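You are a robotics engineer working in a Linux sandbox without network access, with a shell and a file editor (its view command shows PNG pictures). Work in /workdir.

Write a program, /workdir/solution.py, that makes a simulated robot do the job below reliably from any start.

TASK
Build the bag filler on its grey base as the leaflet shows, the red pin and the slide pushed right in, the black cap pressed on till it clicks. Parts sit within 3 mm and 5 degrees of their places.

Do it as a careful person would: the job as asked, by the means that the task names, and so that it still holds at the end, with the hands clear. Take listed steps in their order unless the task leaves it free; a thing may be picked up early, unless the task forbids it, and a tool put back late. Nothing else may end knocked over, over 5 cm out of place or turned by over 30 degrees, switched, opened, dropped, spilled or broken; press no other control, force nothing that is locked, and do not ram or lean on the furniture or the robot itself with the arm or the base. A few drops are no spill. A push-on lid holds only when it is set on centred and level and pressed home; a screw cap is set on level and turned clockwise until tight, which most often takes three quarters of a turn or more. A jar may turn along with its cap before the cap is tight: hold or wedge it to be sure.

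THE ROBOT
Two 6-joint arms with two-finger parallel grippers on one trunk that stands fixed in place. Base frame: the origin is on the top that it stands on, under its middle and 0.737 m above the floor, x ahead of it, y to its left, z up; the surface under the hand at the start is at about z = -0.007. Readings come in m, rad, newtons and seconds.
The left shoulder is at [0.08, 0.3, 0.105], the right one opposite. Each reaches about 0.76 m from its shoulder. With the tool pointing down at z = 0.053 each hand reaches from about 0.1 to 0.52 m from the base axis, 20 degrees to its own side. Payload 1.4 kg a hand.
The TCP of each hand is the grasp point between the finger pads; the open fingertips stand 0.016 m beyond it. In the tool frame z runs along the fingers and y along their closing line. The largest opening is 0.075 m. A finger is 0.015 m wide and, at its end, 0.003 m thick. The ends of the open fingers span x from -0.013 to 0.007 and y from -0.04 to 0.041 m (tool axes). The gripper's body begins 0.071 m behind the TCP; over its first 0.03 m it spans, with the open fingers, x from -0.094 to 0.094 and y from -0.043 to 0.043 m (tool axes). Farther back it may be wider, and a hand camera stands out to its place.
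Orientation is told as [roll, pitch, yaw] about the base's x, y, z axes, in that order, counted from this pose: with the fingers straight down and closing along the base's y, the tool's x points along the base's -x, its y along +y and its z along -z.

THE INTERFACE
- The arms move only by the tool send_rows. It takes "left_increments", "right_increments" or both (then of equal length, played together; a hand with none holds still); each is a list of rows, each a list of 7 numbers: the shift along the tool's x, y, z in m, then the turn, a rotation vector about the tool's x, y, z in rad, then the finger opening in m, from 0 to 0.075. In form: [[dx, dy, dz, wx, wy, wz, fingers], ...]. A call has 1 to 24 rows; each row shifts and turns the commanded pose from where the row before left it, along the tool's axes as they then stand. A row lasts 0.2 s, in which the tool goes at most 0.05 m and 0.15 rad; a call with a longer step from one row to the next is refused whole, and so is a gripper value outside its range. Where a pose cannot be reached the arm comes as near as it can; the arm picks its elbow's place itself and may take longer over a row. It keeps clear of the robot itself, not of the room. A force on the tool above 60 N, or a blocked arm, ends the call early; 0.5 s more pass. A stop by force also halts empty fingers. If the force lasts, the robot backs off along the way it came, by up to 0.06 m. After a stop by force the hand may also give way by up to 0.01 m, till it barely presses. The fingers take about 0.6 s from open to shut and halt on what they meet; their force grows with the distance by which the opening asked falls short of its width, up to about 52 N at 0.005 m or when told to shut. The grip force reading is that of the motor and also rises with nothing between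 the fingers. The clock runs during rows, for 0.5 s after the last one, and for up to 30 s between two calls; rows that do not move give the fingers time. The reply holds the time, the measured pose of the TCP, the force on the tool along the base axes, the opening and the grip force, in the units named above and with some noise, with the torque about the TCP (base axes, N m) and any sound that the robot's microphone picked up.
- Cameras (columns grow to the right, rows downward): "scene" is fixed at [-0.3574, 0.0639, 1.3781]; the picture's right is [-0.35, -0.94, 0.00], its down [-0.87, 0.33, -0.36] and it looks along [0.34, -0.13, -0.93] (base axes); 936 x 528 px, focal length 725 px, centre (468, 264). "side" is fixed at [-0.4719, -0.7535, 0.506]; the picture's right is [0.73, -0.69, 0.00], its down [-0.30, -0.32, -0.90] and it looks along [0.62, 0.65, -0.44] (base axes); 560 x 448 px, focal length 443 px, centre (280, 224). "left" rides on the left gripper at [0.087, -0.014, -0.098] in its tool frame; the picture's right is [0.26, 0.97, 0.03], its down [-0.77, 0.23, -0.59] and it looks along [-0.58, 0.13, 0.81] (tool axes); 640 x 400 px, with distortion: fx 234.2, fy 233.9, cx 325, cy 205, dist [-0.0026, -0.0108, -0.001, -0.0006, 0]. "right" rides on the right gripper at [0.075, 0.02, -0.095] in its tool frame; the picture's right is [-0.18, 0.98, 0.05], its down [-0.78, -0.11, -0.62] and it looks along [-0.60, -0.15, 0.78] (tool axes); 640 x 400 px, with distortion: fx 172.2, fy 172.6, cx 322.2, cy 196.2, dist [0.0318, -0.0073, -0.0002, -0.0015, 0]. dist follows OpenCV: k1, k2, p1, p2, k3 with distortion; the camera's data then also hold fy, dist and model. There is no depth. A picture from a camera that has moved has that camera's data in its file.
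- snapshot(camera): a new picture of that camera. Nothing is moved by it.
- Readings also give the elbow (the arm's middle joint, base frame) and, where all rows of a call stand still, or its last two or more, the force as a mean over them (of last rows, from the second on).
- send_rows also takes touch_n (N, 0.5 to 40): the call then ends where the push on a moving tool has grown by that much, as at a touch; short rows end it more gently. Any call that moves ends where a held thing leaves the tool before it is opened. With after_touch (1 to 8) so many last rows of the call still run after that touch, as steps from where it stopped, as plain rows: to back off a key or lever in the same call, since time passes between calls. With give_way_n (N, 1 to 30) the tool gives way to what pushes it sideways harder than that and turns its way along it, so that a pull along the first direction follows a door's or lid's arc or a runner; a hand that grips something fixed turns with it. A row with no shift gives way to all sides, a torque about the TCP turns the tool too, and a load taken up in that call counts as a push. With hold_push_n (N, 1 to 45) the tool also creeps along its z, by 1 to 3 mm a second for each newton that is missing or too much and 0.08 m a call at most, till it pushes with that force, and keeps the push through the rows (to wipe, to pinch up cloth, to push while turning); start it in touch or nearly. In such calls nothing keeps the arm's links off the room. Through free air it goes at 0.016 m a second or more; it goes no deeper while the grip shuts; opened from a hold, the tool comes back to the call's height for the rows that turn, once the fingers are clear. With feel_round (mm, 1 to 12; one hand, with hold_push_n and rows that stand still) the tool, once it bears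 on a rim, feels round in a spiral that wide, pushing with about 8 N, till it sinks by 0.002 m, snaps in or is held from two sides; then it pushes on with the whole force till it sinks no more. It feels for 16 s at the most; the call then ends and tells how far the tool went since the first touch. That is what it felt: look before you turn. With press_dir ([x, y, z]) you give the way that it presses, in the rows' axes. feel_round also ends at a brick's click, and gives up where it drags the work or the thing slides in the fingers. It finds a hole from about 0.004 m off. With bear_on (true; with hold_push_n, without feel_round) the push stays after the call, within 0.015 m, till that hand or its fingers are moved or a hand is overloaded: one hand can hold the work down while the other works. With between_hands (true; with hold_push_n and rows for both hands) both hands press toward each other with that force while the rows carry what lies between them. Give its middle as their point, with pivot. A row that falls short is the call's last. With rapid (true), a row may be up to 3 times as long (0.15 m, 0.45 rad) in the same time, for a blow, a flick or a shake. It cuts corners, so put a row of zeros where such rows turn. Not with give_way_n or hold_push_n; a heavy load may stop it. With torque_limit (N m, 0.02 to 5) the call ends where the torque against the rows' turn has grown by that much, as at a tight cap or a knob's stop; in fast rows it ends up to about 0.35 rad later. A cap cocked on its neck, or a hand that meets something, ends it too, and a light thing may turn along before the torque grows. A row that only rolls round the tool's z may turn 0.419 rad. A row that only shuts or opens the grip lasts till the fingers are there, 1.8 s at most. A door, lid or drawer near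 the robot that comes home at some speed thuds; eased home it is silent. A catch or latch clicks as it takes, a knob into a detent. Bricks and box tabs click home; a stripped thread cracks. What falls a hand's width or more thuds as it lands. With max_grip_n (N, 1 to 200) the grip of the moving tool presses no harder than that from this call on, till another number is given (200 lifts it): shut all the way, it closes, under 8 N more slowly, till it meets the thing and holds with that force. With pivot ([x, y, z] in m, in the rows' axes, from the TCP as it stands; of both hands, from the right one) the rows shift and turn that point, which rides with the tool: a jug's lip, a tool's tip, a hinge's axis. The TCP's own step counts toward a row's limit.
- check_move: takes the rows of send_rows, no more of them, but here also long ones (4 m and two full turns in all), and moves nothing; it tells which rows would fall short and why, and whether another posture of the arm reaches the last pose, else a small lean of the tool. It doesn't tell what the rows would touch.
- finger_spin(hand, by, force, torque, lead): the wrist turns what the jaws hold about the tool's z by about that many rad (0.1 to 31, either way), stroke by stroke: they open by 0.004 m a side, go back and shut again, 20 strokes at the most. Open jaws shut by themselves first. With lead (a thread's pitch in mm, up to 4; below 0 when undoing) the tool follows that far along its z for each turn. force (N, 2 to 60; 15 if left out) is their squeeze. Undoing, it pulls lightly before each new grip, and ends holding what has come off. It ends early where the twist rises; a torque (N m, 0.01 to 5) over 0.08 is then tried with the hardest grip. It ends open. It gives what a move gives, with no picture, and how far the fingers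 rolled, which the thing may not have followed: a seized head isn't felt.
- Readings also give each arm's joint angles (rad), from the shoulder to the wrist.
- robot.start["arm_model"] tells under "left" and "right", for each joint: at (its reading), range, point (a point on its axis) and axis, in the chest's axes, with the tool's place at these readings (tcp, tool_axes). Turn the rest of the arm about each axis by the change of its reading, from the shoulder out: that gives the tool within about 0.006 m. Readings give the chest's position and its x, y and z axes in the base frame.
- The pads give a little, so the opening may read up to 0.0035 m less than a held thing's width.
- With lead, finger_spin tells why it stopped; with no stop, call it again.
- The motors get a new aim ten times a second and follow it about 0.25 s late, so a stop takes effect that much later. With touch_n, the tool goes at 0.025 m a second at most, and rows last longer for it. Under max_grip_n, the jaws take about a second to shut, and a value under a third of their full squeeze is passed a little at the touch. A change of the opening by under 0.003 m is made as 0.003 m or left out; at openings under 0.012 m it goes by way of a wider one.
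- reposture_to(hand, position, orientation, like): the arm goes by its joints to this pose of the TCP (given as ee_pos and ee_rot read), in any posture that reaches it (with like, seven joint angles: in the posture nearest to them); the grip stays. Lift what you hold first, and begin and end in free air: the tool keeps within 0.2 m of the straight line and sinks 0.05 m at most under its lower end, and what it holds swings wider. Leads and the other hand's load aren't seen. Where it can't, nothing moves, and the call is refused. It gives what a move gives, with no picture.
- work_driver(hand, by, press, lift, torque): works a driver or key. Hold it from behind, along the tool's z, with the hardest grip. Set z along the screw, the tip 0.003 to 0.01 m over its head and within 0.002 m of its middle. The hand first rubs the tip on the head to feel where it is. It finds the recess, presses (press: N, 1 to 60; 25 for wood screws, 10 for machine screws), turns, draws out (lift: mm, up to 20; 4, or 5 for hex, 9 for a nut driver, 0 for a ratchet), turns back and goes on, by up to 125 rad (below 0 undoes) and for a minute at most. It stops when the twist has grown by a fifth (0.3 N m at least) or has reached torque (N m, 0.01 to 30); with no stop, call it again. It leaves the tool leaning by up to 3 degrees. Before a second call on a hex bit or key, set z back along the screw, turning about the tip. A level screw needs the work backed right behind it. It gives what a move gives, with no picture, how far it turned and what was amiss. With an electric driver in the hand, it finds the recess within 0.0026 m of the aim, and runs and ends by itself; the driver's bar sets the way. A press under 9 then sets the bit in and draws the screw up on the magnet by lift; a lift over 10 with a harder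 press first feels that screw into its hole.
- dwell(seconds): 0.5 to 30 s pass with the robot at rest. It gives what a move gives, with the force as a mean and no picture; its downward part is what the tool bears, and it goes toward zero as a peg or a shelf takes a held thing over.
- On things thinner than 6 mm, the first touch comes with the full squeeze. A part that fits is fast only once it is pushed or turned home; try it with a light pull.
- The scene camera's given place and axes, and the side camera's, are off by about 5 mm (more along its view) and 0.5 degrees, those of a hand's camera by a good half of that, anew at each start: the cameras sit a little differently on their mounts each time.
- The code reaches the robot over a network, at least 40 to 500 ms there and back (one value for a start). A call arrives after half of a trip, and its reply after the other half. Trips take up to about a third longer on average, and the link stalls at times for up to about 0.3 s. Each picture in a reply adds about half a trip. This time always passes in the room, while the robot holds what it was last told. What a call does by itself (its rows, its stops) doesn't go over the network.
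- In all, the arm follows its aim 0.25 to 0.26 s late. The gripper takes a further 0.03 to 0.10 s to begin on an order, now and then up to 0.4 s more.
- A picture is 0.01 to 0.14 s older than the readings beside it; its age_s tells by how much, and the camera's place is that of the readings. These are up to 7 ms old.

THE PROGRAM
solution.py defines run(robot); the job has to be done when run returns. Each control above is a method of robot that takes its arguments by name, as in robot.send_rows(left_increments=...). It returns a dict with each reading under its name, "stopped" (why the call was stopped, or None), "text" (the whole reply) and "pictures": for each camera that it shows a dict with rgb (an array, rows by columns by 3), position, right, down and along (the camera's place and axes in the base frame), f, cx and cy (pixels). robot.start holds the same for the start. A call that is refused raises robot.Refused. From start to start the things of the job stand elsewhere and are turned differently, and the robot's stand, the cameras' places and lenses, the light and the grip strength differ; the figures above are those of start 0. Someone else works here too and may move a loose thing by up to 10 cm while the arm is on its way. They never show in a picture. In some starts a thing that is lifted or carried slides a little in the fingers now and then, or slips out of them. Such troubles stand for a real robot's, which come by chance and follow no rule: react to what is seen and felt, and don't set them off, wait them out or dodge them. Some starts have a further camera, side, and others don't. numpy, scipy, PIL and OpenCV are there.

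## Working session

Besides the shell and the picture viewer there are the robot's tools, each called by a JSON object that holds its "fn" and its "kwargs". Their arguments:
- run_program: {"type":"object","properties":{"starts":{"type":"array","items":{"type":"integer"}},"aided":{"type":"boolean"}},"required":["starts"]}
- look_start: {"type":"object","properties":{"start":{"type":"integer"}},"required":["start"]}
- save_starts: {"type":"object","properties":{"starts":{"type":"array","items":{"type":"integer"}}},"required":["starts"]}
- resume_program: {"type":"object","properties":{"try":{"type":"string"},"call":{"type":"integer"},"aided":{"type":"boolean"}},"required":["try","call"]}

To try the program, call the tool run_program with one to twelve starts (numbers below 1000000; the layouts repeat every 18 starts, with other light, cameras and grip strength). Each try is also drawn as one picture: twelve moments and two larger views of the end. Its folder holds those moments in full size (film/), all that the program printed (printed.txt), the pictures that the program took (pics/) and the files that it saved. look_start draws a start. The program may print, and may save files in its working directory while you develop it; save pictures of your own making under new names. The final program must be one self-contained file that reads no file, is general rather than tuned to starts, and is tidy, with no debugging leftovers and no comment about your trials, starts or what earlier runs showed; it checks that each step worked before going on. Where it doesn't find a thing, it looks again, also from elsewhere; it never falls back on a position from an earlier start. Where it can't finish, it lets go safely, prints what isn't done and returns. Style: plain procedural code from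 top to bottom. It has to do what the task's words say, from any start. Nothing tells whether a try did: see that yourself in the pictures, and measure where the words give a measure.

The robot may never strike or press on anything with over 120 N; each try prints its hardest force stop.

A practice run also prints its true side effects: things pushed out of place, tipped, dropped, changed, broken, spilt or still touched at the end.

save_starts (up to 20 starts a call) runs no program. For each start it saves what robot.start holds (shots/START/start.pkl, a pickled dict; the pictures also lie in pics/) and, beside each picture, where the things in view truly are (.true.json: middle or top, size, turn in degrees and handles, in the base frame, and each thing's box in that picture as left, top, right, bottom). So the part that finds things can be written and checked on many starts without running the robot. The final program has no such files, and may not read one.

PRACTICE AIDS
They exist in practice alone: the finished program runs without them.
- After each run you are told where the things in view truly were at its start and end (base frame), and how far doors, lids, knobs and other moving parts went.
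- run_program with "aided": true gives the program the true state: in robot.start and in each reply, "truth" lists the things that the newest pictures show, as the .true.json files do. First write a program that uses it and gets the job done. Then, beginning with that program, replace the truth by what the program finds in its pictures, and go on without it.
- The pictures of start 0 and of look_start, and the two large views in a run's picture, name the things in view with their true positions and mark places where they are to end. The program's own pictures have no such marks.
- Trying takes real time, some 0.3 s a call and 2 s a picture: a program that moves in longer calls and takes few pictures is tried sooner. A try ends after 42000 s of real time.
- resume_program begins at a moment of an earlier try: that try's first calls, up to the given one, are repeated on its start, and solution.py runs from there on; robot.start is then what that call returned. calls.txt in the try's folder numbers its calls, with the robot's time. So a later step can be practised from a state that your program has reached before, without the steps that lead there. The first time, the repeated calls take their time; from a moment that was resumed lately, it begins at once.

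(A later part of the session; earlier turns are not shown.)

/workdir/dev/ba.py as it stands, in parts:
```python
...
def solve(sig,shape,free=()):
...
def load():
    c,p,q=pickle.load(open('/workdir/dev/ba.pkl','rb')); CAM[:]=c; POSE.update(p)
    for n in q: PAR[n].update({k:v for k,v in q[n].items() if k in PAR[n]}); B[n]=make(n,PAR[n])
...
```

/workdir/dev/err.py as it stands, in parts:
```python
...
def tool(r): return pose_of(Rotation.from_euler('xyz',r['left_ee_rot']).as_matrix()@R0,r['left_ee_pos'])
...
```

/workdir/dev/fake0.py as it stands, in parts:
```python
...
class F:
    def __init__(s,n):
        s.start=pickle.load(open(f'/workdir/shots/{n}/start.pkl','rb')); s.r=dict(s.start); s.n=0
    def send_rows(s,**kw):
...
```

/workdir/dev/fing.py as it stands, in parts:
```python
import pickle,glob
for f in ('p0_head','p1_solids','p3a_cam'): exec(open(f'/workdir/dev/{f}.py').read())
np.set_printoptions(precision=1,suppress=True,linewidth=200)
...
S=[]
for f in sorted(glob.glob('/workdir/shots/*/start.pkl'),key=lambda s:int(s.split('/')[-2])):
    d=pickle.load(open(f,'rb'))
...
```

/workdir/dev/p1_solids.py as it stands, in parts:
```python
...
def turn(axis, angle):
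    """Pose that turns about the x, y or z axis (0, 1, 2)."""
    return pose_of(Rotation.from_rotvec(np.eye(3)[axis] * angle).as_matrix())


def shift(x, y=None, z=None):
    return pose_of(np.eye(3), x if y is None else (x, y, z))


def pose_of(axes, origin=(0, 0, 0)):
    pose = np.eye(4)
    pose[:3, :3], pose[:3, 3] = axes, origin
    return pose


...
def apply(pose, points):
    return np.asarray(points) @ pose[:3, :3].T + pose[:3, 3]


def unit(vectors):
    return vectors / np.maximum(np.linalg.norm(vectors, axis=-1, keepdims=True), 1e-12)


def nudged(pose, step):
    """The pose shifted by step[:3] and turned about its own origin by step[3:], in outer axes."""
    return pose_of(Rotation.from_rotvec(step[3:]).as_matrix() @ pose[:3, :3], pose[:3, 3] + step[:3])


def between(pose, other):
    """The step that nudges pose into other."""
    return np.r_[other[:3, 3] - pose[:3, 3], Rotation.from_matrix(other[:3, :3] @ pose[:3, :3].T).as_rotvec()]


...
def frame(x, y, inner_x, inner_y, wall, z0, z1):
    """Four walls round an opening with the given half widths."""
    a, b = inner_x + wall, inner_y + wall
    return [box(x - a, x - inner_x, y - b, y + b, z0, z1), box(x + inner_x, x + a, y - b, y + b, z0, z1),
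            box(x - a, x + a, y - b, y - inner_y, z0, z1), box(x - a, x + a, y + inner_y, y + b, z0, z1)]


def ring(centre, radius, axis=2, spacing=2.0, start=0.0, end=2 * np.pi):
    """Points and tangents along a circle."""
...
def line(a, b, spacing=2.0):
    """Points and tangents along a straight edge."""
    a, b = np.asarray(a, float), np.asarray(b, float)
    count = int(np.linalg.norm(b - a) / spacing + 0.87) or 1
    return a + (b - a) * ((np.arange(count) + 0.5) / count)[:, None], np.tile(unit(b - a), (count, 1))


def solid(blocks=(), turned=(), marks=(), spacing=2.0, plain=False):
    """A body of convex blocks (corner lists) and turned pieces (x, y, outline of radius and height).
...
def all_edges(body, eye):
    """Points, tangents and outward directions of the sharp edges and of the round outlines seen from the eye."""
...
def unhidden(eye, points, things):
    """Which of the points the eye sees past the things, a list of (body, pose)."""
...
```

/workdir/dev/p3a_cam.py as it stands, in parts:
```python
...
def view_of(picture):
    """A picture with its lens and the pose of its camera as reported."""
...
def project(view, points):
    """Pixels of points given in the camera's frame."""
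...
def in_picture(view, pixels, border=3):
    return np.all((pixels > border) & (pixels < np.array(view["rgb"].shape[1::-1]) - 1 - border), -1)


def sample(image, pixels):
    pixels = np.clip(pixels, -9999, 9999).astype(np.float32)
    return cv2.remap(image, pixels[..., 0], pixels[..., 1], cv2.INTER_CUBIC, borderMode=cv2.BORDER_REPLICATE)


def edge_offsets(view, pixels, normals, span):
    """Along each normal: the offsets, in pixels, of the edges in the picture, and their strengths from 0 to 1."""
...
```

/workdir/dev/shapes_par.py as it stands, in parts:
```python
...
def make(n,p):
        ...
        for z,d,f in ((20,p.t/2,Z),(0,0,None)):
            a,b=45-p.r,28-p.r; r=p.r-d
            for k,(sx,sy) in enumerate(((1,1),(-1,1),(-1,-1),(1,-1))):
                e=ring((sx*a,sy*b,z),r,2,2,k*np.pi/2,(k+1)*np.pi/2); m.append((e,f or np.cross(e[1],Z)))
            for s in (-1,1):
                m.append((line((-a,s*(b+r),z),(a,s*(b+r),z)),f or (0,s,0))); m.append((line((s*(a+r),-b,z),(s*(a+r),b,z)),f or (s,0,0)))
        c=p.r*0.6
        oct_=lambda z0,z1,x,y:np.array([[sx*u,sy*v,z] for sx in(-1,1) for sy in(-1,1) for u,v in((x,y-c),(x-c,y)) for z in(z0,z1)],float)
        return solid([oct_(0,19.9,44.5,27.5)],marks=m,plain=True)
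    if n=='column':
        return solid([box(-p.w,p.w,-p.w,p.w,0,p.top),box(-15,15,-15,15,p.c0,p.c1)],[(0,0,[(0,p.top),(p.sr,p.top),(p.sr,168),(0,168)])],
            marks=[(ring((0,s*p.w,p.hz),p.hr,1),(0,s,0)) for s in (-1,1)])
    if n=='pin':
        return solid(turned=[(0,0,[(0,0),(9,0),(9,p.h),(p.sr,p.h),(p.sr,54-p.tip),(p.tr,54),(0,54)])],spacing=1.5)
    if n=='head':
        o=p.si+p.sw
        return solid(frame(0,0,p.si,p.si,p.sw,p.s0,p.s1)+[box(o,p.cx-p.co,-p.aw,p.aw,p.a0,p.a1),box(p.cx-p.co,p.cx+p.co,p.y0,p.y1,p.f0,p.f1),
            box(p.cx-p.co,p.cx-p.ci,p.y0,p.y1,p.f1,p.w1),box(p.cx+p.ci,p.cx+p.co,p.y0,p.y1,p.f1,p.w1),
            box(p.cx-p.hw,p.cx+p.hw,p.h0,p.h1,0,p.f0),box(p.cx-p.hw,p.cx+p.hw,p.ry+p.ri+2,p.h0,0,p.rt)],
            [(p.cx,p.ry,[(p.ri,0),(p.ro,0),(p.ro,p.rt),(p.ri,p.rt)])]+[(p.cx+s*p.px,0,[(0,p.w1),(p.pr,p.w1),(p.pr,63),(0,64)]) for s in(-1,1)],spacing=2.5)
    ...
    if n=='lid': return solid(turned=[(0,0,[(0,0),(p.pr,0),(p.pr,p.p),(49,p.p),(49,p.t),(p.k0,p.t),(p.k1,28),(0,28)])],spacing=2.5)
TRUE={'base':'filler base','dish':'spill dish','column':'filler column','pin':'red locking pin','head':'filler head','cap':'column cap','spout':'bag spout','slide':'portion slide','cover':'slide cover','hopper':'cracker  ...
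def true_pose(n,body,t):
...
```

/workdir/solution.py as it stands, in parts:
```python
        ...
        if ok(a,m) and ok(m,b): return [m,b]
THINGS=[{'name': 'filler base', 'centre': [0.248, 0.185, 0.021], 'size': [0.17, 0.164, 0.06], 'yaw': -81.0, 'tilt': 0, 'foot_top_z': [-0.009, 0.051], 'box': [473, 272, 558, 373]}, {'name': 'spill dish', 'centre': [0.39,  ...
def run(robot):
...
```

View /workdir/v/a.png

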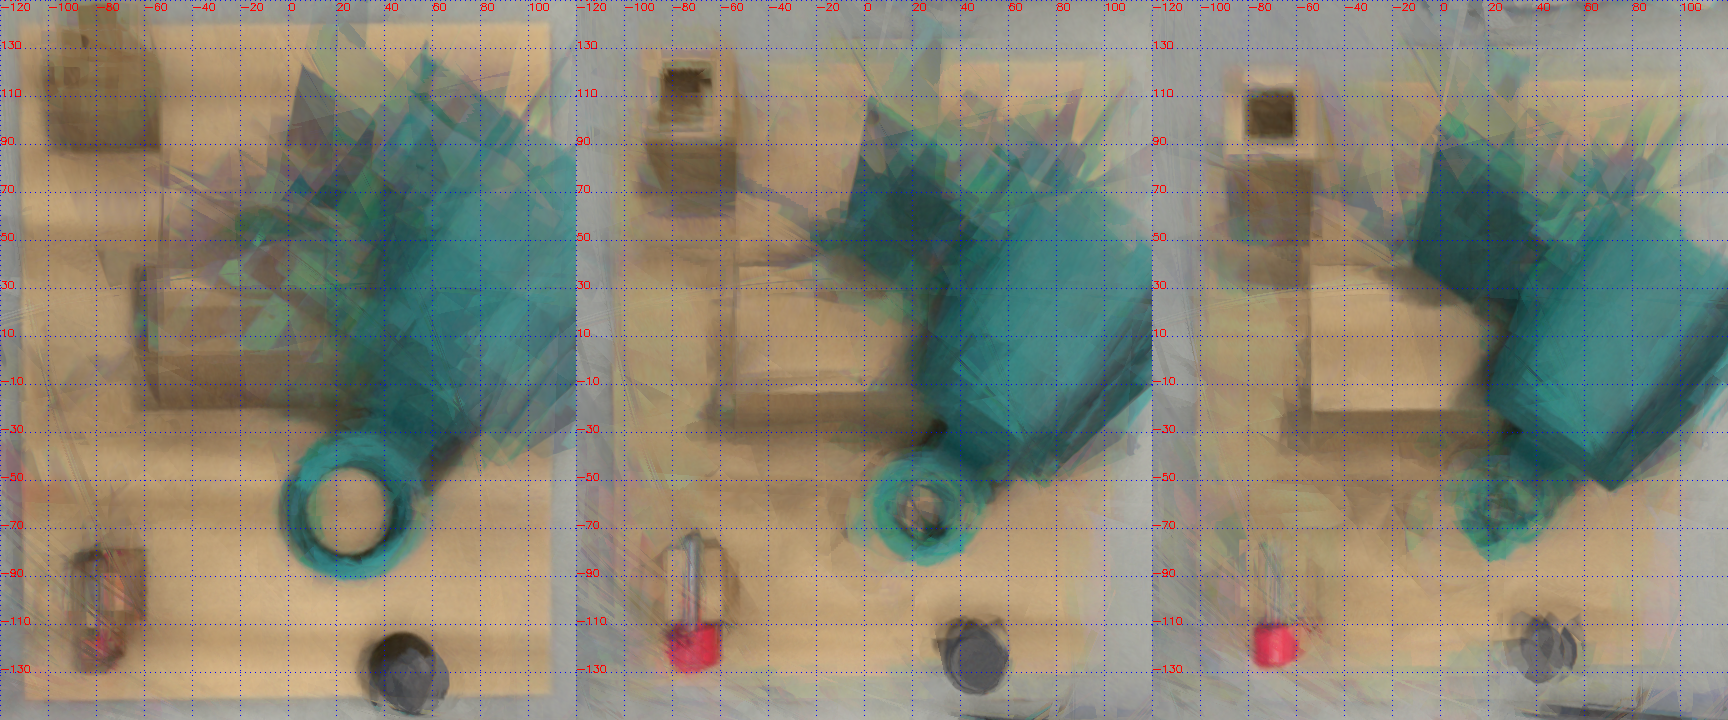

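```bash
cd /workdir/dev
cat > p2_parts.py <<'E'
# ---------------------------------------------------------------- the things, in mm, each in its own frame

UP, DOWN = np.array([0.0, 0, 1]), np.array([0.0, 0, -1])


def dish_edges(height, inset, facing):
    """The dish's rounded outline at one height; it faces outward where no other way is given."""
    radius, edges = 9.7 - inset, []
    for quarter, (x, y) in enumerate(((1, 1), (-1, 1), (-1, -1), (1, -1))):
        edges.append(ring((35.3 * x, 18.3 * y, height), radius, 2, 2, quarter * np.pi / 2, (quarter + 1) * np.pi / 2))
    for s in (-1, 1):
        edges.append(line((35.3 * s, (inset - 28) * s, height), (-35.3 * s, (inset - 28) * s, height))[:2])
        edges.append(line(((45 - inset) * s, 18.3 * s, height), ((45 - inset) * s, -18.3 * s, height))[:2])
    return [(edge, unit(edge[0] * [1, 2, 0]) if facing is None else facing) for edge in edges]


def finger(side):
    """A finger, with its inner face at y = 0."""
    blade = [(-6, 0, 16), (6.5, 0, 16), (-6, 2.5, 16), (6.5, 2.5, 16), (-45, 0, -34), (6.7, 0, -14), (6.7, 7.5, -14),
             (-29, 7.5, -14), (6.7, 0, -34), (6.7, 15, -34), (-45, 13, -34)]
    root = [(-45, 0, -34), (6.7, 0, -34), (6.7, 15, -34), (-45, 13, -34), (7, 22.5, -51), (7, 28, -62), (7, 3, -62),
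            (-70, 0, -62), (-70, 26, -62), (-60, 0, -52)]
    edges = [((-5.4, 0, 16), (-45.6, 1.3, -33.6)), ((6.5, 1.6, 16), (6.7, 7.1, -14)),
             ((6.7, 7.1, -14), (7.1, 22.2, -51.2)), ((7.1, 22.2, -51.2), (1.2, 28.1, -61)),
             ((-5.4, 0, 16), (6.5, 1.6, 16))] + [((1.2, 28.1, -61), (6.5, 5.1, -63.2))] * (side < 0)
    flip = np.array([1, side, 1])
    return solid([blade * flip, root * flip], plain=True,
                 marks=[(line(a * flip, b * flip, 2.5), (20, 0, -20)) for a, b in edges])


BODY = {
    "base": solid([box(-85, 85, -82, 82, 0, 10.3)] + frame(-55.2, 35.2, 10.3, 10.3, 5.4, 10.3, 60)
                  + frame(20, -42, 46.8, 29.3, 2.2, 10.3, 13.5), spacing=3,
                  marks=[(ring((-55.2, 35.2 + 15.7 * s, 33.5), 3.3, 1), (0, s, 0)) for s in (-1, 1)]),
    "dish": solid([np.vstack([box(-44.5, 44.5, -22, 22, 0, 19.9), box(-39, 39, -27.5, 27.5, 0, 19.9)])], plain=True,
                  marks=dish_edges(20, 0.3, UP) + dish_edges(0, 0, None)),
    "column": solid([box(-10, 10, -10, 10, 0, 158), box(-15, 15, -15, 15, 100.6, 107.2)],
                    [(0, 0, [(0, 158), (5, 158), (5, 168), (0, 168)])],
                    marks=[(ring((0, 10 * s, 23), 3.3, 1), (0, s, 0)) for s in (-1, 1)]),
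    "pin": solid(turned=[(0, 0, [(0, 0), (9, 0), (9, 15), (2.6, 15), (2.6, 50), (0.5, 54), (0, 54)])], spacing=1.5),
    "head": solid(frame(0, 0, 10.2, 10.2, 5.2, 22.2, 60)
                  + [box(15.4, 42.6, -9, 9, 22.2, 50), box(42.6, 108, -45, 47, 22.2, 31.8),
                     box(42.6, 50.3, -45, 47, 31.8, 52.5), box(100.3, 108, -45, 47, 31.8, 52.5),
                     box(63, 87.6, -45, -38.5, 0, 22.2), box(63, 87.6, -57, -45, 0, 7)],
                  [(75.3, -77.2, [(17.8, 0), (26, 0), (26, 7), (17.8, 7)])]
                  + [(75.3 + x, 0, [(0, 52.5), (2.3, 52.5), (2.3, 62), (0, 64)]) for x in (-28.8, 28.8)], spacing=2.5),
    "cap": solid(turned=[(0, 0, [(0, 0), (14, 0), (14, 12.5), (12, 14), (0, 14)])], spacing=1.5),
    "spout": solid(turned=[(0, 0, [(14, 0), (16, 0), (16, 34), (27, 34), (27, 54), (24, 54), (24, 44.3), (14, 34.5)])]),
    "slide": solid([box(-24.2, 24.2, -45.6, 69, 0, 20.4), box(-29, 29, -57, -45.6, 0, 20.4),
                    box(-13.3, 13.3, -56.6, -45.6, 20.4, 42)],
                   marks=[(ring((0, 0, 20.4), 17.6), UP), (ring((0, 0, 0), 17.6), DOWN)]),
    "cover": solid([box(-36, 36, -30, 30, 0, 5.1)], [(0, 0, [(21.5, 5.1), (23.6, 5.1), (23.6, 22), (21.5, 22)])],
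                   marks=[(ring((x, 0, 5.1), radius), UP) for x, radius in ((0, 18.9), (-28.7, 2.8), (28.7, 2.8))]),
    "hopper": solid(turned=[(0, 0, [(17, 0), (20, 0), (20, 20), (48, 55), (48, 84), (46, 84), (46, 56), (17, 21)])],
                    spacing=3),
    "lid": solid(turned=[(0, 0, [(0, 0), (43, 0), (43, 6), (49, 6), (49, 9), (9.2, 9), (9.7, 28), (0, 28)])],
                 spacing=2.5),
    "board": solid([box(-110, 110, -140, 140, 0, 8), box(-54, 56, -21, 39, 8, 30), box(-82, -60, -108, -78, 8, 22)]
                   + frame(-71, 103, 10.8, 10.8, 7.2, 8, 30), spacing=6),
    "leaflet": solid([np.array([(x, y, z) for x in (-210, 210) for y, z in ((-96, 0), (28, 265), (96, 0))], float)],
                     spacing=10),
}
FINGER = {side: finger(side) for side in (-1, 1)}
PALM = solid([box(-96, 8, -50, 50, -92, -62), box(-75, -13, -31, 31, -190, -92)], plain=True)


E
cat > p3_arm.py <<'E'
# ---------------------------------------------------------------- the arms
# Joints, from the shoulder: swing, shoulder, elbow, wrist pitch, wrist yaw, roll. All functions take batches.

HANDS = {"left": 1.0, "right": -1.0}
OTHER = {"left": "right", "right": "left"}
LOWEST = np.array([-2.55, -1.0, -1.53, -1.53, -1.53, -2.05])
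HIGHEST = np.array([2.55, 2.05, 1.48, 1.53, 1.53, 2.05])
AXES = (2, 1, 1, 1, 2, 0)
LINKS = np.array([[0, 0, 0], [0.02, 0, 0], [0, 0, 0.264], [0.245, 0, 0.06], [0.074, 0, 0], [0, 0, 0]])
TOOL = pose_of([[0, 0, 1], [0, 1, 0], [-1, 0, 0]], [0.1663, 0, -0.044])


def shoulder(hand):
    return np.array([0.06, 0.3 * HANDS[hand], 0.105])


def link_poses(hand, joints):
    """Poses of the six links and of the tool."""
    poses = [shift(shoulder(hand))]
    for link, axis, angle in zip(LINKS, AXES, np.moveaxis(joints, -1, 0)):
        step = np.tile(shift(link), np.shape(angle) + (1, 1))
        i, j = (axis + 1) % 3, (axis + 2) % 3
        step[..., i, i] = step[..., j, j] = np.cos(angle)
        step[..., j, i], step[..., i, j] = np.sin(angle), -np.sin(angle)
        poses.append(poses[-1] @ step)
    return poses[1:] + [poses[-1] @ TOOL]


def tool_pose(hand, joints):
    return link_poses(hand, joints)[-1]


def joints_for(hand, poses):
    """Joint angles that give these tool poses, elbow up; nan where the arm is too short."""
    last = poses @ inv(TOOL)
    x, y, z = np.moveaxis(last[..., :3, 3] - shoulder(hand), -1, 0)
    swing = np.arctan2(y, x)
    cos, sin = np.cos(swing)[..., None], np.sin(swing)[..., None]
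    ahead, across = cos * last[..., 0, :] + sin * last[..., 1, :], cos * last[..., 1, :] - sin * last[..., 0, :]
    pitch = (np.arctan2(-last[..., 2, 0], ahead[..., 0]) + 1.6) % (2 * np.pi) - 1.6
    r, z = np.hypot(x, y) - 0.02 - 0.074 * np.cos(pitch), z + 0.074 * np.sin(pitch)
    upper, lower = LINKS[2, 2], np.linalg.norm(LINKS[3])
    with np.errstate(invalid="ignore"):
        bend = np.arccos((r * r + z * z - upper ** 2 - lower ** 2) / (2 * upper * lower))
    lean = np.arctan2(r, z) - np.arctan2(lower * np.sin(bend), upper + lower * np.cos(bend))
    elbow = bend - np.arctan2(LINKS[3, 0], LINKS[3, 2])
    return np.stack([swing, lean, elbow, pitch - lean - elbow, np.arcsin(np.clip(across[..., 0], -1, 1)),
                     np.arctan2(-across[..., 2], across[..., 1])], -1)


def joint_room(joints):
    """How far the joint nearest to an end of its range is from it."""
    return np.nan_to_num(np.minimum(joints - LOWEST, HIGHEST - joints).min(-1), nan=-1.0)


def read_pose(reply, hand):
    axes = Rotation.from_euler("xyz", reply[hand + "_ee_rot"]).as_matrix() @ np.diag([-1, 1, -1])
    return pose_of(axes, reply[hand + "_ee_pos"])


E
cat > p4_world.py <<'E'
# ---------------------------------------------------------------- what is believed about the world
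# Every thing and camera has a pose in its parent's frame. Each arm has a fixed error and a changing play in every
# joint. One Kalman filter holds the errors of all these, six numbers each.

ARM_ERRORS = [hand + kind for hand in HANDS for kind in (" error", " play")]
NODES = ARM_ERRORS + ["left camera", "right camera", "scene camera", "table"] + list(BODY)
SLOT = {name: slice(6 * i, 6 * i + 6) for i, name in enumerate(NODES)}
JOINT_ERROR = np.radians([0.4, 0.4, 0.4, 2.0, 2.5, 3.5])
JOINT_PLAY = np.radians([0.1, 0.1, 0.12, 0.35, 0.35, 0.35])


def spread(x, y, z, about_x, about_y, about_z):
    """Standard deviations given in mm and degrees."""
    return np.r_[np.array([x, y, z]) * MM, np.radians([about_x, about_y, about_z])]


def new_world(robot):
    world = {"robot": robot, "parent": {}, "value": {}, "cov": np.zeros((6 * len(NODES),) * 2), "read": {},
             "opening": {}, "mount": {}, "built": [], "tint": {}}
    for hand in HANDS:
        world["read"][hand] = read_pose(robot.start, hand)
        world["opening"][hand] = robot.start[hand + "_opening"]
        world["mount"][hand] = inv(world["read"][hand]) @ view_of(robot.start["pictures"][hand])["pose"]
        believe(world, hand + " error", None, np.zeros(6), JOINT_ERROR)
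        believe(world, hand + " play", None, np.zeros(6), JOINT_PLAY)
        believe(world, hand + " camera", hand, world["mount"][hand], spread(3.5, 2.5, 3.5, 0.3, 0.3, 0.3))
    believe(world, "scene camera", None, view_of(robot.start["pictures"]["scene"])["pose"], spread(5, 5, 9, .5, .5, .5))
    believe(world, "table", None, shift(0, 0, -0.005), spread(0, 0, 5, 0, 0, 0))
    return world


def believe(world, name, parent, value, deviations):
    """Sets a belief anew, apart from all others."""
    world["parent"][name], world["value"][name] = parent, value
    world["cov"][SLOT[name], :] = world["cov"][:, SLOT[name]] = 0
    world["cov"][SLOT[name], SLOT[name]] = np.diag(deviations ** 2)


def doubt(world, name, deviations):
    world["cov"][SLOT[name], SLOT[name]] += np.diag(deviations ** 2)


def joint_error(world, hand):
    return world["value"][hand + " error"] + world["value"][hand + " play"]


def true_joints(world, hand):
    return joints_for(hand, world["read"][hand]) + joint_error(world, hand)


def where(world, name):
    """The pose of a thing, camera or hand in the robot's base frame."""
    if name is None:
        return np.eye(4)
    if name in HANDS:
        return tool_pose(name, true_joints(world, name))
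    return where(world, world["parent"][name]) @ world["value"][name]


def influence(world, name):
    """How each error of the filter moves the named pose: rows of velocity at the origin, then of spin."""
    if name in HANDS:
        result = np.zeros((6, len(world["cov"])))
        links = link_poses(name, true_joints(world, name))
        screws = np.array([np.r_[np.cross(p[:3, 3], p[:3, axis]), p[:3, axis]] for p, axis in zip(links, AXES)]).T
        result[:, SLOT[name + " error"]] = result[:, SLOT[name + " play"]] = screws
        return result
    if name is None:
        return np.zeros((6, len(world["cov"])))
    result = influence(world, world["parent"][name])
    result[:, SLOT[name]] = own_influence(world, name)
    return result


def own_influence(world, name):
    axes, origin = where(world, world["parent"][name])[:3, :3], where(world, name)[:3, 3]
    return np.block([[axes, np.cross(origin, axes.T).T], [np.zeros((3, 3)), axes]])


def corrected(world, step):
    """A copy of the world with its errors changed by the step."""
    values = {name: value + step[SLOT[name]] if name in ARM_ERRORS else nudged(value, step[SLOT[name]])
              for name, value in world["value"].items()}
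    return {**world, "value": values}


def attach(world, name, parent):
    """Makes a thing ride on another parent from now on, where it is and as surely as that is known."""
    pose, relative = where(world, name), influence(world, name) - influence(world, parent)
    world["parent"][name], world["value"][name] = parent, inv(where(world, parent)) @ pose
    change = np.eye(len(world["cov"]))
    change[SLOT[name]] = np.linalg.solve(own_influence(world, name), relative)
    world["cov"] = change @ world["cov"] @ change.T


def learn(world, name, rows, misses, deviations):
    """Takes in that combinations (rows) of a thing's own six errors amount to the misses."""
    full = np.zeros((len(rows), len(world["cov"])))
    full[:, SLOT[name]] = rows
    gain = world["cov"] @ full.T @ np.linalg.inv(full @ world["cov"] @ full.T + np.diag(np.square(deviations)))
    world["value"] = corrected(world, gain @ misses)["value"]
    world["cov"] = world["cov"] - gain @ full @ world["cov"]


def note_hand(world, hand, pose):
    """Takes in a new reading of the hand's pose. The play in its joints is forgotten as they move."""
    moved = np.abs(joints_for(hand, pose) - joints_for(hand, world["read"][hand])).max()
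    kept, slot = np.exp(-moved / 0.6), SLOT[hand + " play"]
    world["read"][hand] = pose
    world["value"][hand + " play"] = world["value"][hand + " play"] * kept
    world["cov"][slot, :] *= kept
    world["cov"][:, slot] *= kept
    doubt(world, hand + " play", JOINT_PLAY * np.sqrt(1 - kept ** 2))


def placed(world, leave_out=()):
    """All things whose place is known, as (body, pose)."""
    return [(BODY[name], where(world, name)) for name in BODY if name in world["value"] and name not in leave_out]


def gripper(pose, opening):
    return [(FINGER[side], pose @ shift(0, side * opening / 2, 0)) for side in FINGER] + [(PALM, pose)]


E
cat > p5_fit.py <<'E'
# ---------------------------------------------------------------- fitting known shapes to a picture

def blockers(world, view):
    """Everything that may hide a thing from this camera, as (body, pose)."""
    things = placed(world)
    for hand in HANDS:
        things += gripper(where(world, hand), world["opening"][hand])
        if view["camera"] != hand + " camera":
            things += list(zip(ARM_LINKS, link_poses(hand, true_joints(world, hand))))
    return things + [(TRUNK, np.eye(4))]


def visible_edges(view, camera, body, pose, things, most=400):
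    """The body's edge points and tangents, in its own frame, that the camera sees past the things."""
    points, tangents, outward = all_edges(body, apply(inv(pose), camera[:3, 3]))
    seen = in_picture(view, project(view, apply(inv(camera) @ pose, points)))
    seen[seen] = unhidden(camera[:3, 3], apply(pose, points[seen] + 0.25 * MM * outward[seen]), things)
    keep = np.flatnonzero(seen)[::seen.sum() // most + 1]
    return points[keep], tangents[keep]


def edge_pixels(view, camera, pose, points, tangents):
    """Pixels and normals of edge points, and how far a small motion of the body shifts each along its normal."""
    outer = apply(pose, points)
    pixels = project(view, apply(inv(camera), outer))
    rates = (project(view, apply(inv(camera), outer[:, None] + 1e-5 * np.eye(3))) - pixels[:, None]) / 1e-5
    normals = unit(np.einsum("nk,nkj->nj", tangents @ pose[:3, :3].T, rates))[:, ::-1] * [1, -1]
    across = np.einsum("nkj,nj->nk", rates, normals)
    return pixels, normals, np.hstack([across, np.cross(outer, across)])


def nearest_edges(view, pixels, normals, width):
    """The offset of the best edge near each point, and a weight from 0 to 1."""
    offsets, strength = edge_offsets(view, pixels, normals, int(2.5 * width) + 1)
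    weights = strength * np.exp(-0.5 * (offsets / width) ** 2)
    best = np.arange(len(pixels)), weights.argmax(1)
    return offsets[best], weights[best]


def edge_directions(tone, blur):
    """A picture of the edges' directions as doubled angles, of length near 1 on a clear edge."""
    tone = cv2.GaussianBlur(tone, (0, 0), 0.7)
    dx, dy = cv2.Sobel(tone, -1, 1, 0) / 8, cv2.Sobel(tone, -1, 0, 1) / 8
    xx, xy, yy = (dx * dx).sum(2), (dx * dy).sum(2), (dy * dy).sum(2)
    return cv2.GaussianBlur(np.dstack([xx - yy, 2 * xy]) / (xx + yy + 5)[..., None], (0, 0), blur)


def edge_agreement(directions, pixels, normals):
    """How well the picture's edges run along the given ones, for each set of pixels."""
    found = cv2.remap(directions, pixels.astype(np.float32), None, cv2.INTER_NEAREST)
    doubled = np.stack([normals[:, 0] ** 2 - normals[:, 1] ** 2, 2 * normals[:, 0] * normals[:, 1]], -1)
    return found.reshape(len(found), -1) @ doubled.ravel().astype(np.float32) / len(normals)


def first_guesses(world, view, pieces, count):
    """Tries the pieces, as one rigid whole, all over the range that the filter allows; gives the best steps."""
    camera = where(world, view["camera"])
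    outer = np.vstack([apply(where(world, name) @ offset, points) for name, offset, points, _ in pieces])
    found = [edge_pixels(view, camera, where(world, name) @ offset, *edges) for name, offset, *edges in pieces]
    some = slice(None, None, len(outer) // 160 + 1)
    outer, normals, rows = outer[some], np.vstack([f[1] for f in found])[some], np.vstack([f[2] for f in found])[some]
    relative = influence(world, pieces[0][0]) - influence(world, view["camera"])
    variances, modes = np.linalg.eigh(relative @ world["cov"] @ relative.T)
    modes = modes * np.sqrt(np.maximum(variances, 1e-14))
    sizes, mix = np.linalg.eigh((rows @ modes).T @ (rows @ modes) / len(rows))
    modes, sizes = modes @ mix, np.sqrt(np.maximum(sizes, 1e-9))
    spacing = 1.3
    while np.prod(2 * np.floor(3.3 * sizes / spacing) + 1) > 40000:
        spacing *= 1.1
    grid = np.stack(np.meshgrid(*[np.arange(-(3.3 * s // spacing), 3.3 * s // spacing + 1) * spacing / s
                                  for s in sizes]), -1).reshape(-1, 6)
    grid = grid[np.linalg.norm(grid, axis=1) < 3.5]
    twists = grid @ modes.T
    moved = outer + twists[:, None, :3] + np.cross(twists[:, None, 3:], outer)
    pixels = project(view, apply(inv(camera), moved).astype(np.float32))
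    scores = edge_agreement(edge_directions(view["tone"], 0.55 * spacing), pixels, normals)
    scores = scores - 0.004 * (grid ** 2).sum(1)
    to_step = world["cov"] @ relative.T @ np.linalg.pinv(relative @ world["cov"] @ relative.T, 1e-10)
    steps = []
    while len(steps) < count and np.isfinite(scores.max()):
        steps.append(to_step @ twists[scores.argmax()])
        scores[np.linalg.norm((grid - grid[scores.argmax()]) * sizes, axis=1) < max(2.5, 1.5 * spacing)] = -np.inf
    return steps, spacing


def settle_fit(world, view, pieces, step, widths):
    """Draws the pieces' edges onto the picture's. Gives the step, what it tells, and each piece's edge weights."""
    for width in widths:
        trial = corrected(world, step)
        camera, on_camera = where(trial, view["camera"]), influence(trial, view["camera"])
        information, pull, matches = 0, 0, []
        for name, offset, points, tangents in pieces:
            pixels, normals, rows = edge_pixels(view, camera, where(trial, name) @ offset, points, tangents)
            offsets, weights = nearest_edges(view, pixels, normals, width)
            matches.append(weights)
            weighted = rows.T * weights * min(1.0, 40 / len(points)) / 0.5 ** 2
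            relative = influence(trial, name) - on_camera
            information = information + relative.T @ (weighted @ rows) @ relative
            pull = pull + relative.T @ (weighted @ offsets)
        after = np.linalg.solve(np.eye(len(step)) + world["cov"] @ information, world["cov"])
        step = after @ (pull + information @ step)
    return step, (after + after.T) / 2, matches


def edge_pieces(world, view, shapes):
    """The visible edges of shapes given as (name of what carries it, offset from that, body)."""
    camera, things = where(world, view["camera"]), blockers(world, view)
    pieces = [(name, offset, *visible_edges(view, camera, body, where(world, name) @ offset, things))
              for name, offset, body in shapes]
    return [piece for piece in pieces if len(piece[2]) >= 12]


def fit(world, view, shapes):
    """Fits the shapes to the picture. Gives how well their edges match, from 0 to 1, and the world with that fit."""
    pieces = edge_pieces(world, view, shapes)
    if not pieces:
        return 0.0, world
    steps, spacing = first_guesses(world, view, pieces, 4)
    inverse, tried = np.linalg.pinv(world["cov"], 1e-11, hermitian=True), []
    for step in steps:
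        pieces = edge_pieces(corrected(world, step), view, shapes)
        if pieces:
            step, _, matches = settle_fit(world, view, pieces, step, [1.3 * spacing, spacing, 1.3, 1.0, 1.0])
            tried.append((np.concatenate(matches).mean() - 0.004 * step @ inverse @ step, step))
    step = max(tried, key=lambda t: t[0])[1] if tried else steps[0]
    pieces = edge_pieces(corrected(world, step), view, shapes)
    if not pieces:
        return 0.0, world
    step, cov, matches = settle_fit(world, view, pieces, step, [1.0] * 4)
    return np.concatenate(matches).mean(), {**corrected(world, step), "cov": cov}


def shapes_of(names):
    return [(name, np.eye(4), BODY[name]) for name in names]


def fit_fingers(world, view, hand):
    """Finds how the hand's camera sits, from the fingers that it sees."""
    shapes = [(hand, shift(0, side * world["opening"][hand] / 2, 0), FINGER[side]) for side in FINGER]
    match, fitted = fit(world, view, shapes)
    if match > 0.55:
        world.update(fitted)
    return match


E
cat >> p2_parts.py <<'E'
TRUNK = solid(turned=[(-20, 0, [(0, -10), (62, -10), (62, 70), (30, 90), (30, 500), (0, 500)])], spacing=50)
ARM_LINKS = [solid([box(*sides)], plain=True) for sides in (
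    (-45, 60, -45, 45, -110, 35), (-35, 35, -40, 40, -30, 290), (-40, 270, -40, 40, -25, 95), (-30, 100, -35, 35, -35, 65))]


E
python3 - <<'E'
s=open('p2_parts.py').read().replace("plain=True)\n\n\nTRUNK","plain=True)\nTRUNK"); open('p2_parts.py','w').write(s)
E
cat > lib.py <<'E'
import pickle,json,glob,os,sys,time
ORDER=open('/workdir/dev/order.txt').read().split()
for f in ORDER: exec(compile(open(f'/workdir/dev/{f}.py').read(),f,'exec'))
np.set_printoptions(precision=2,suppress=True,linewidth=200)
TRUE={'base':'filler base','dish':'spill dish','column':'filler column','pin':'red locking pin','head':'filler head','cap':'column cap','spout':'bag spout','slide':'portion slide','cover':'slide cover','hopper':'cracker hopper','lid':'hopper lid','board':'filler parts board','leaflet':'filler leaflet'}
def truth(s):
    out={}
    for f in glob.glob(f'/workdir/shots/{s}/pics/*.true.json'):
        for t in json.load(open(f))['things']: out[t['name']]=t
    return {n:out[k] for n,k in TRUE.items() if k in out}
def true_pose(n,t):
    R=turn(2,np.radians(t['yaw']))
    if n=='pin': R=R@turn(0,-np.pi/2)
    return shift(t['centre'])@R@shift(-BODY[n]['middle'])
class Stub:
    def __init__(s,n): s.start=pickle.load(open(f'/workdir/shots/{n}/start.pkl','rb'))
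STARTS=sorted(int(f.split('/')[-2]) for f in glob.glob('/workdir/shots/*/start.pkl'))
def tile(ims,w):
    ims=list(ims)
    while len(ims)%w: ims.append(np.zeros_like(ims[0]))
    return np.vstack([np.hstack(ims[i:i+w]) for i in range(0,len(ims),w)])
def draw(world,view,names,px=360,centre=None,size=None,label='',dots=True):
    cam=where(world,view['camera']); n=names[0]
    c=apply(where(world,n),BODY[n]['middle']) if centre is None else centre; size=size or BODY[n]['radius']*2.3+.01
    e=cam[:3,3]; z=unit(c-e); x=unit(np.cross(z,[0.001,0,1])); y=np.cross(z,x)
    a,b=np.meshgrid(*[np.linspace(-size/2,size/2,px)]*2)
    uv=project(view,apply(inv(cam),c+a[...,None]*x+b[...,None]*y)); im=sample(view['rgb'],uv)*in_picture(view,uv,0)[...,None]
    im=((im.clip(0,255)/255)**0.65*255).astype('u1')[...,::-1].copy()
    for k,(n,o,P,T) in enumerate(edge_pieces(world,view,shapes_of([n for n in names if n in world['value']])) if dots else []):
        d=apply(where(world,n),P)-e; d=d/(d@z)[:,None]*np.linalg.norm(c-e)
        for u,v in zip(d@x,d@y): cv2.circle(im,(int(((u/size+.5)*(px-1))*16),int(((v/size+.5)*(px-1))*16)),12,[(255,0,255),(0,200,0),(0,120,255)][k%3],-1,cv2.LINE_AA,4)
    cv2.putText(im,str(label),(4,16),0,0.5,(0,0,0),3); cv2.putText(im,str(label),(4,16),0,0.5,(0,255,255),1)
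    return im
U=np.array([1e3]*3+[57.3]*3)
E
echo p0_head p1_solids p2_parts p3_arm p3a_cam p4_world p5_fit > order.txt
cat > t.py <<'E'
from lib import *
w=new_world(Stub(1)); T=truth(1); rng=np.random.default_rng(0)
for h in HANDS:
    v=view_of(w['robot'].start['pictures'][h]); v['camera']=h+' camera'; print(h,fit_fingers(w,v,h),between(w['mount'][h],w['value'][h+' camera'])*U)
for n,t in T.items():
    d=spread(6,6,.3,.2,.2,3); believe(w,n,'table',nudged(shift(0,0,0.009)@true_pose(n,t),rng.normal(0,1,6)*d*[1,1,0,0,0,1]),d)
V=[v for v in pickle.load(open('/workdir/runs/007_start1/views.pkl','rb')) if v['name']!='grip']
N={k:n for n,k in TRUE.items()}; out={}; t0=time.time()
for i,x in enumerate(V):
    v=view_of(x['pic']); v['camera']='left camera'; note_hand(w,'left',v['pose']@inv(w['mount']['left'])); note_hand(w,'right',read_pose(x['r'],'right'))
    n=N[x['name']]; m,f=fit(w,v,shapes_of([n])); w.update(f); out.setdefault(n,[]).append(round(float(m),2))
    if i in(0,1,3,11,30,69): print(i,np.degrees(w['value']['left error']),between(w['mount']['left'],w['value']['left camera'])*U,w['value']['table'][2,3]*1e3)
print((time.time()-t0)/len(V))
for n in out: print(n,out[n],(between(true_pose(n,T[n]),where(w,n))*U)[[0,1,2,5]])
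E
python3 t.py
```

```text
left 0.8669073736082402 [ 6.35  0.64 -2.76 -0.04 -0.26 -0.1 ]
right 0.8306121263451661 [-1.44  1.89 -3.36 -0.05  0.15 -0.02]
0 [-0.   -0.02 -0.08 -0.18  0.01  1.96] [ 6.36  0.68 -2.77 -0.04 -0.27 -0.09] -7.472818255415898
1 [ 0.02 -0.02 -0.04  0.57  0.29  3.64] [ 6.33  0.67 -2.79 -0.04 -0.24 -0.09] -7.018767149552958
3 [ 0.02  0.03 -0.03  0.95  0.24  4.45] [ 6.28  0.59 -2.82 -0.06 -0.22 -0.12] -7.376010673559192
11 [ 0.03  0.08 -0.09  1.01  0.17  4.65] [ 6.57  0.99 -2.78 -0.   -0.33  0.05] -6.945388244306179
30 [-0.22 -0.16  0.26  0.8   0.14  4.88] [ 6.59  1.14 -2.89 -0.   -0.29  0.13] -8.264559631911462
69 [0.26 0.08 0.56 0.6  0.21 4.99] [ 6.43  1.05 -2.95 -0.   -0.2   0.08] -9.339336518493338
0.09745734759739468
base [0.73, 0.71, 0.63, 0.61, 0.68, 0.69, 0.7, 0.65, 0.64, 0.71, 0.7, 0.68] [-3.92  2.85 -0.59  0.6 ]
head [0.73, 0.74, 0.76, 0.76, 0.77, 0.78, 0.71, 0.85, 0.79, 0.81, 0.77, 0.81] [-5.45  4.78 -1.01  0.15]
pin [0.76, 0.69, 0.78, 0.77, 0.7, 0.7] [-6.54  3.72 -0.8   1.3 ]
cap [0.76, 0.77] [-4.3   0.36 -0.47  1.08]
column [0.64, 0.56, 0.82, 0.63, 0.59, 0.62, 0.62, 0.71] [-8.18  5.82 -0.46  0.45]
dish [0.82, 0.72, 0.75, 0.88, 0.75, 0.76] [-4.25  4.72 -0.63  0.66]
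spout [0.82, 0.84, 0.78] [-3.95  1.93  0.32  3.88]
slide [0.87, 0.86, 0.82, 0.75, 0.75, 0.77, 0.73, 0.83, 0.82] [-2.26  3.61  0.31  1.12]
cover [0.62, 0.55, 0.59, 0.79, 0.56, 0.73, 0.57] [-2.64  4.27  0.11  0.76]
lid [0.78, 0.89, 0.79, 0.86, 0.73] [-3.14  4.75 -0.2  -0.74]
```

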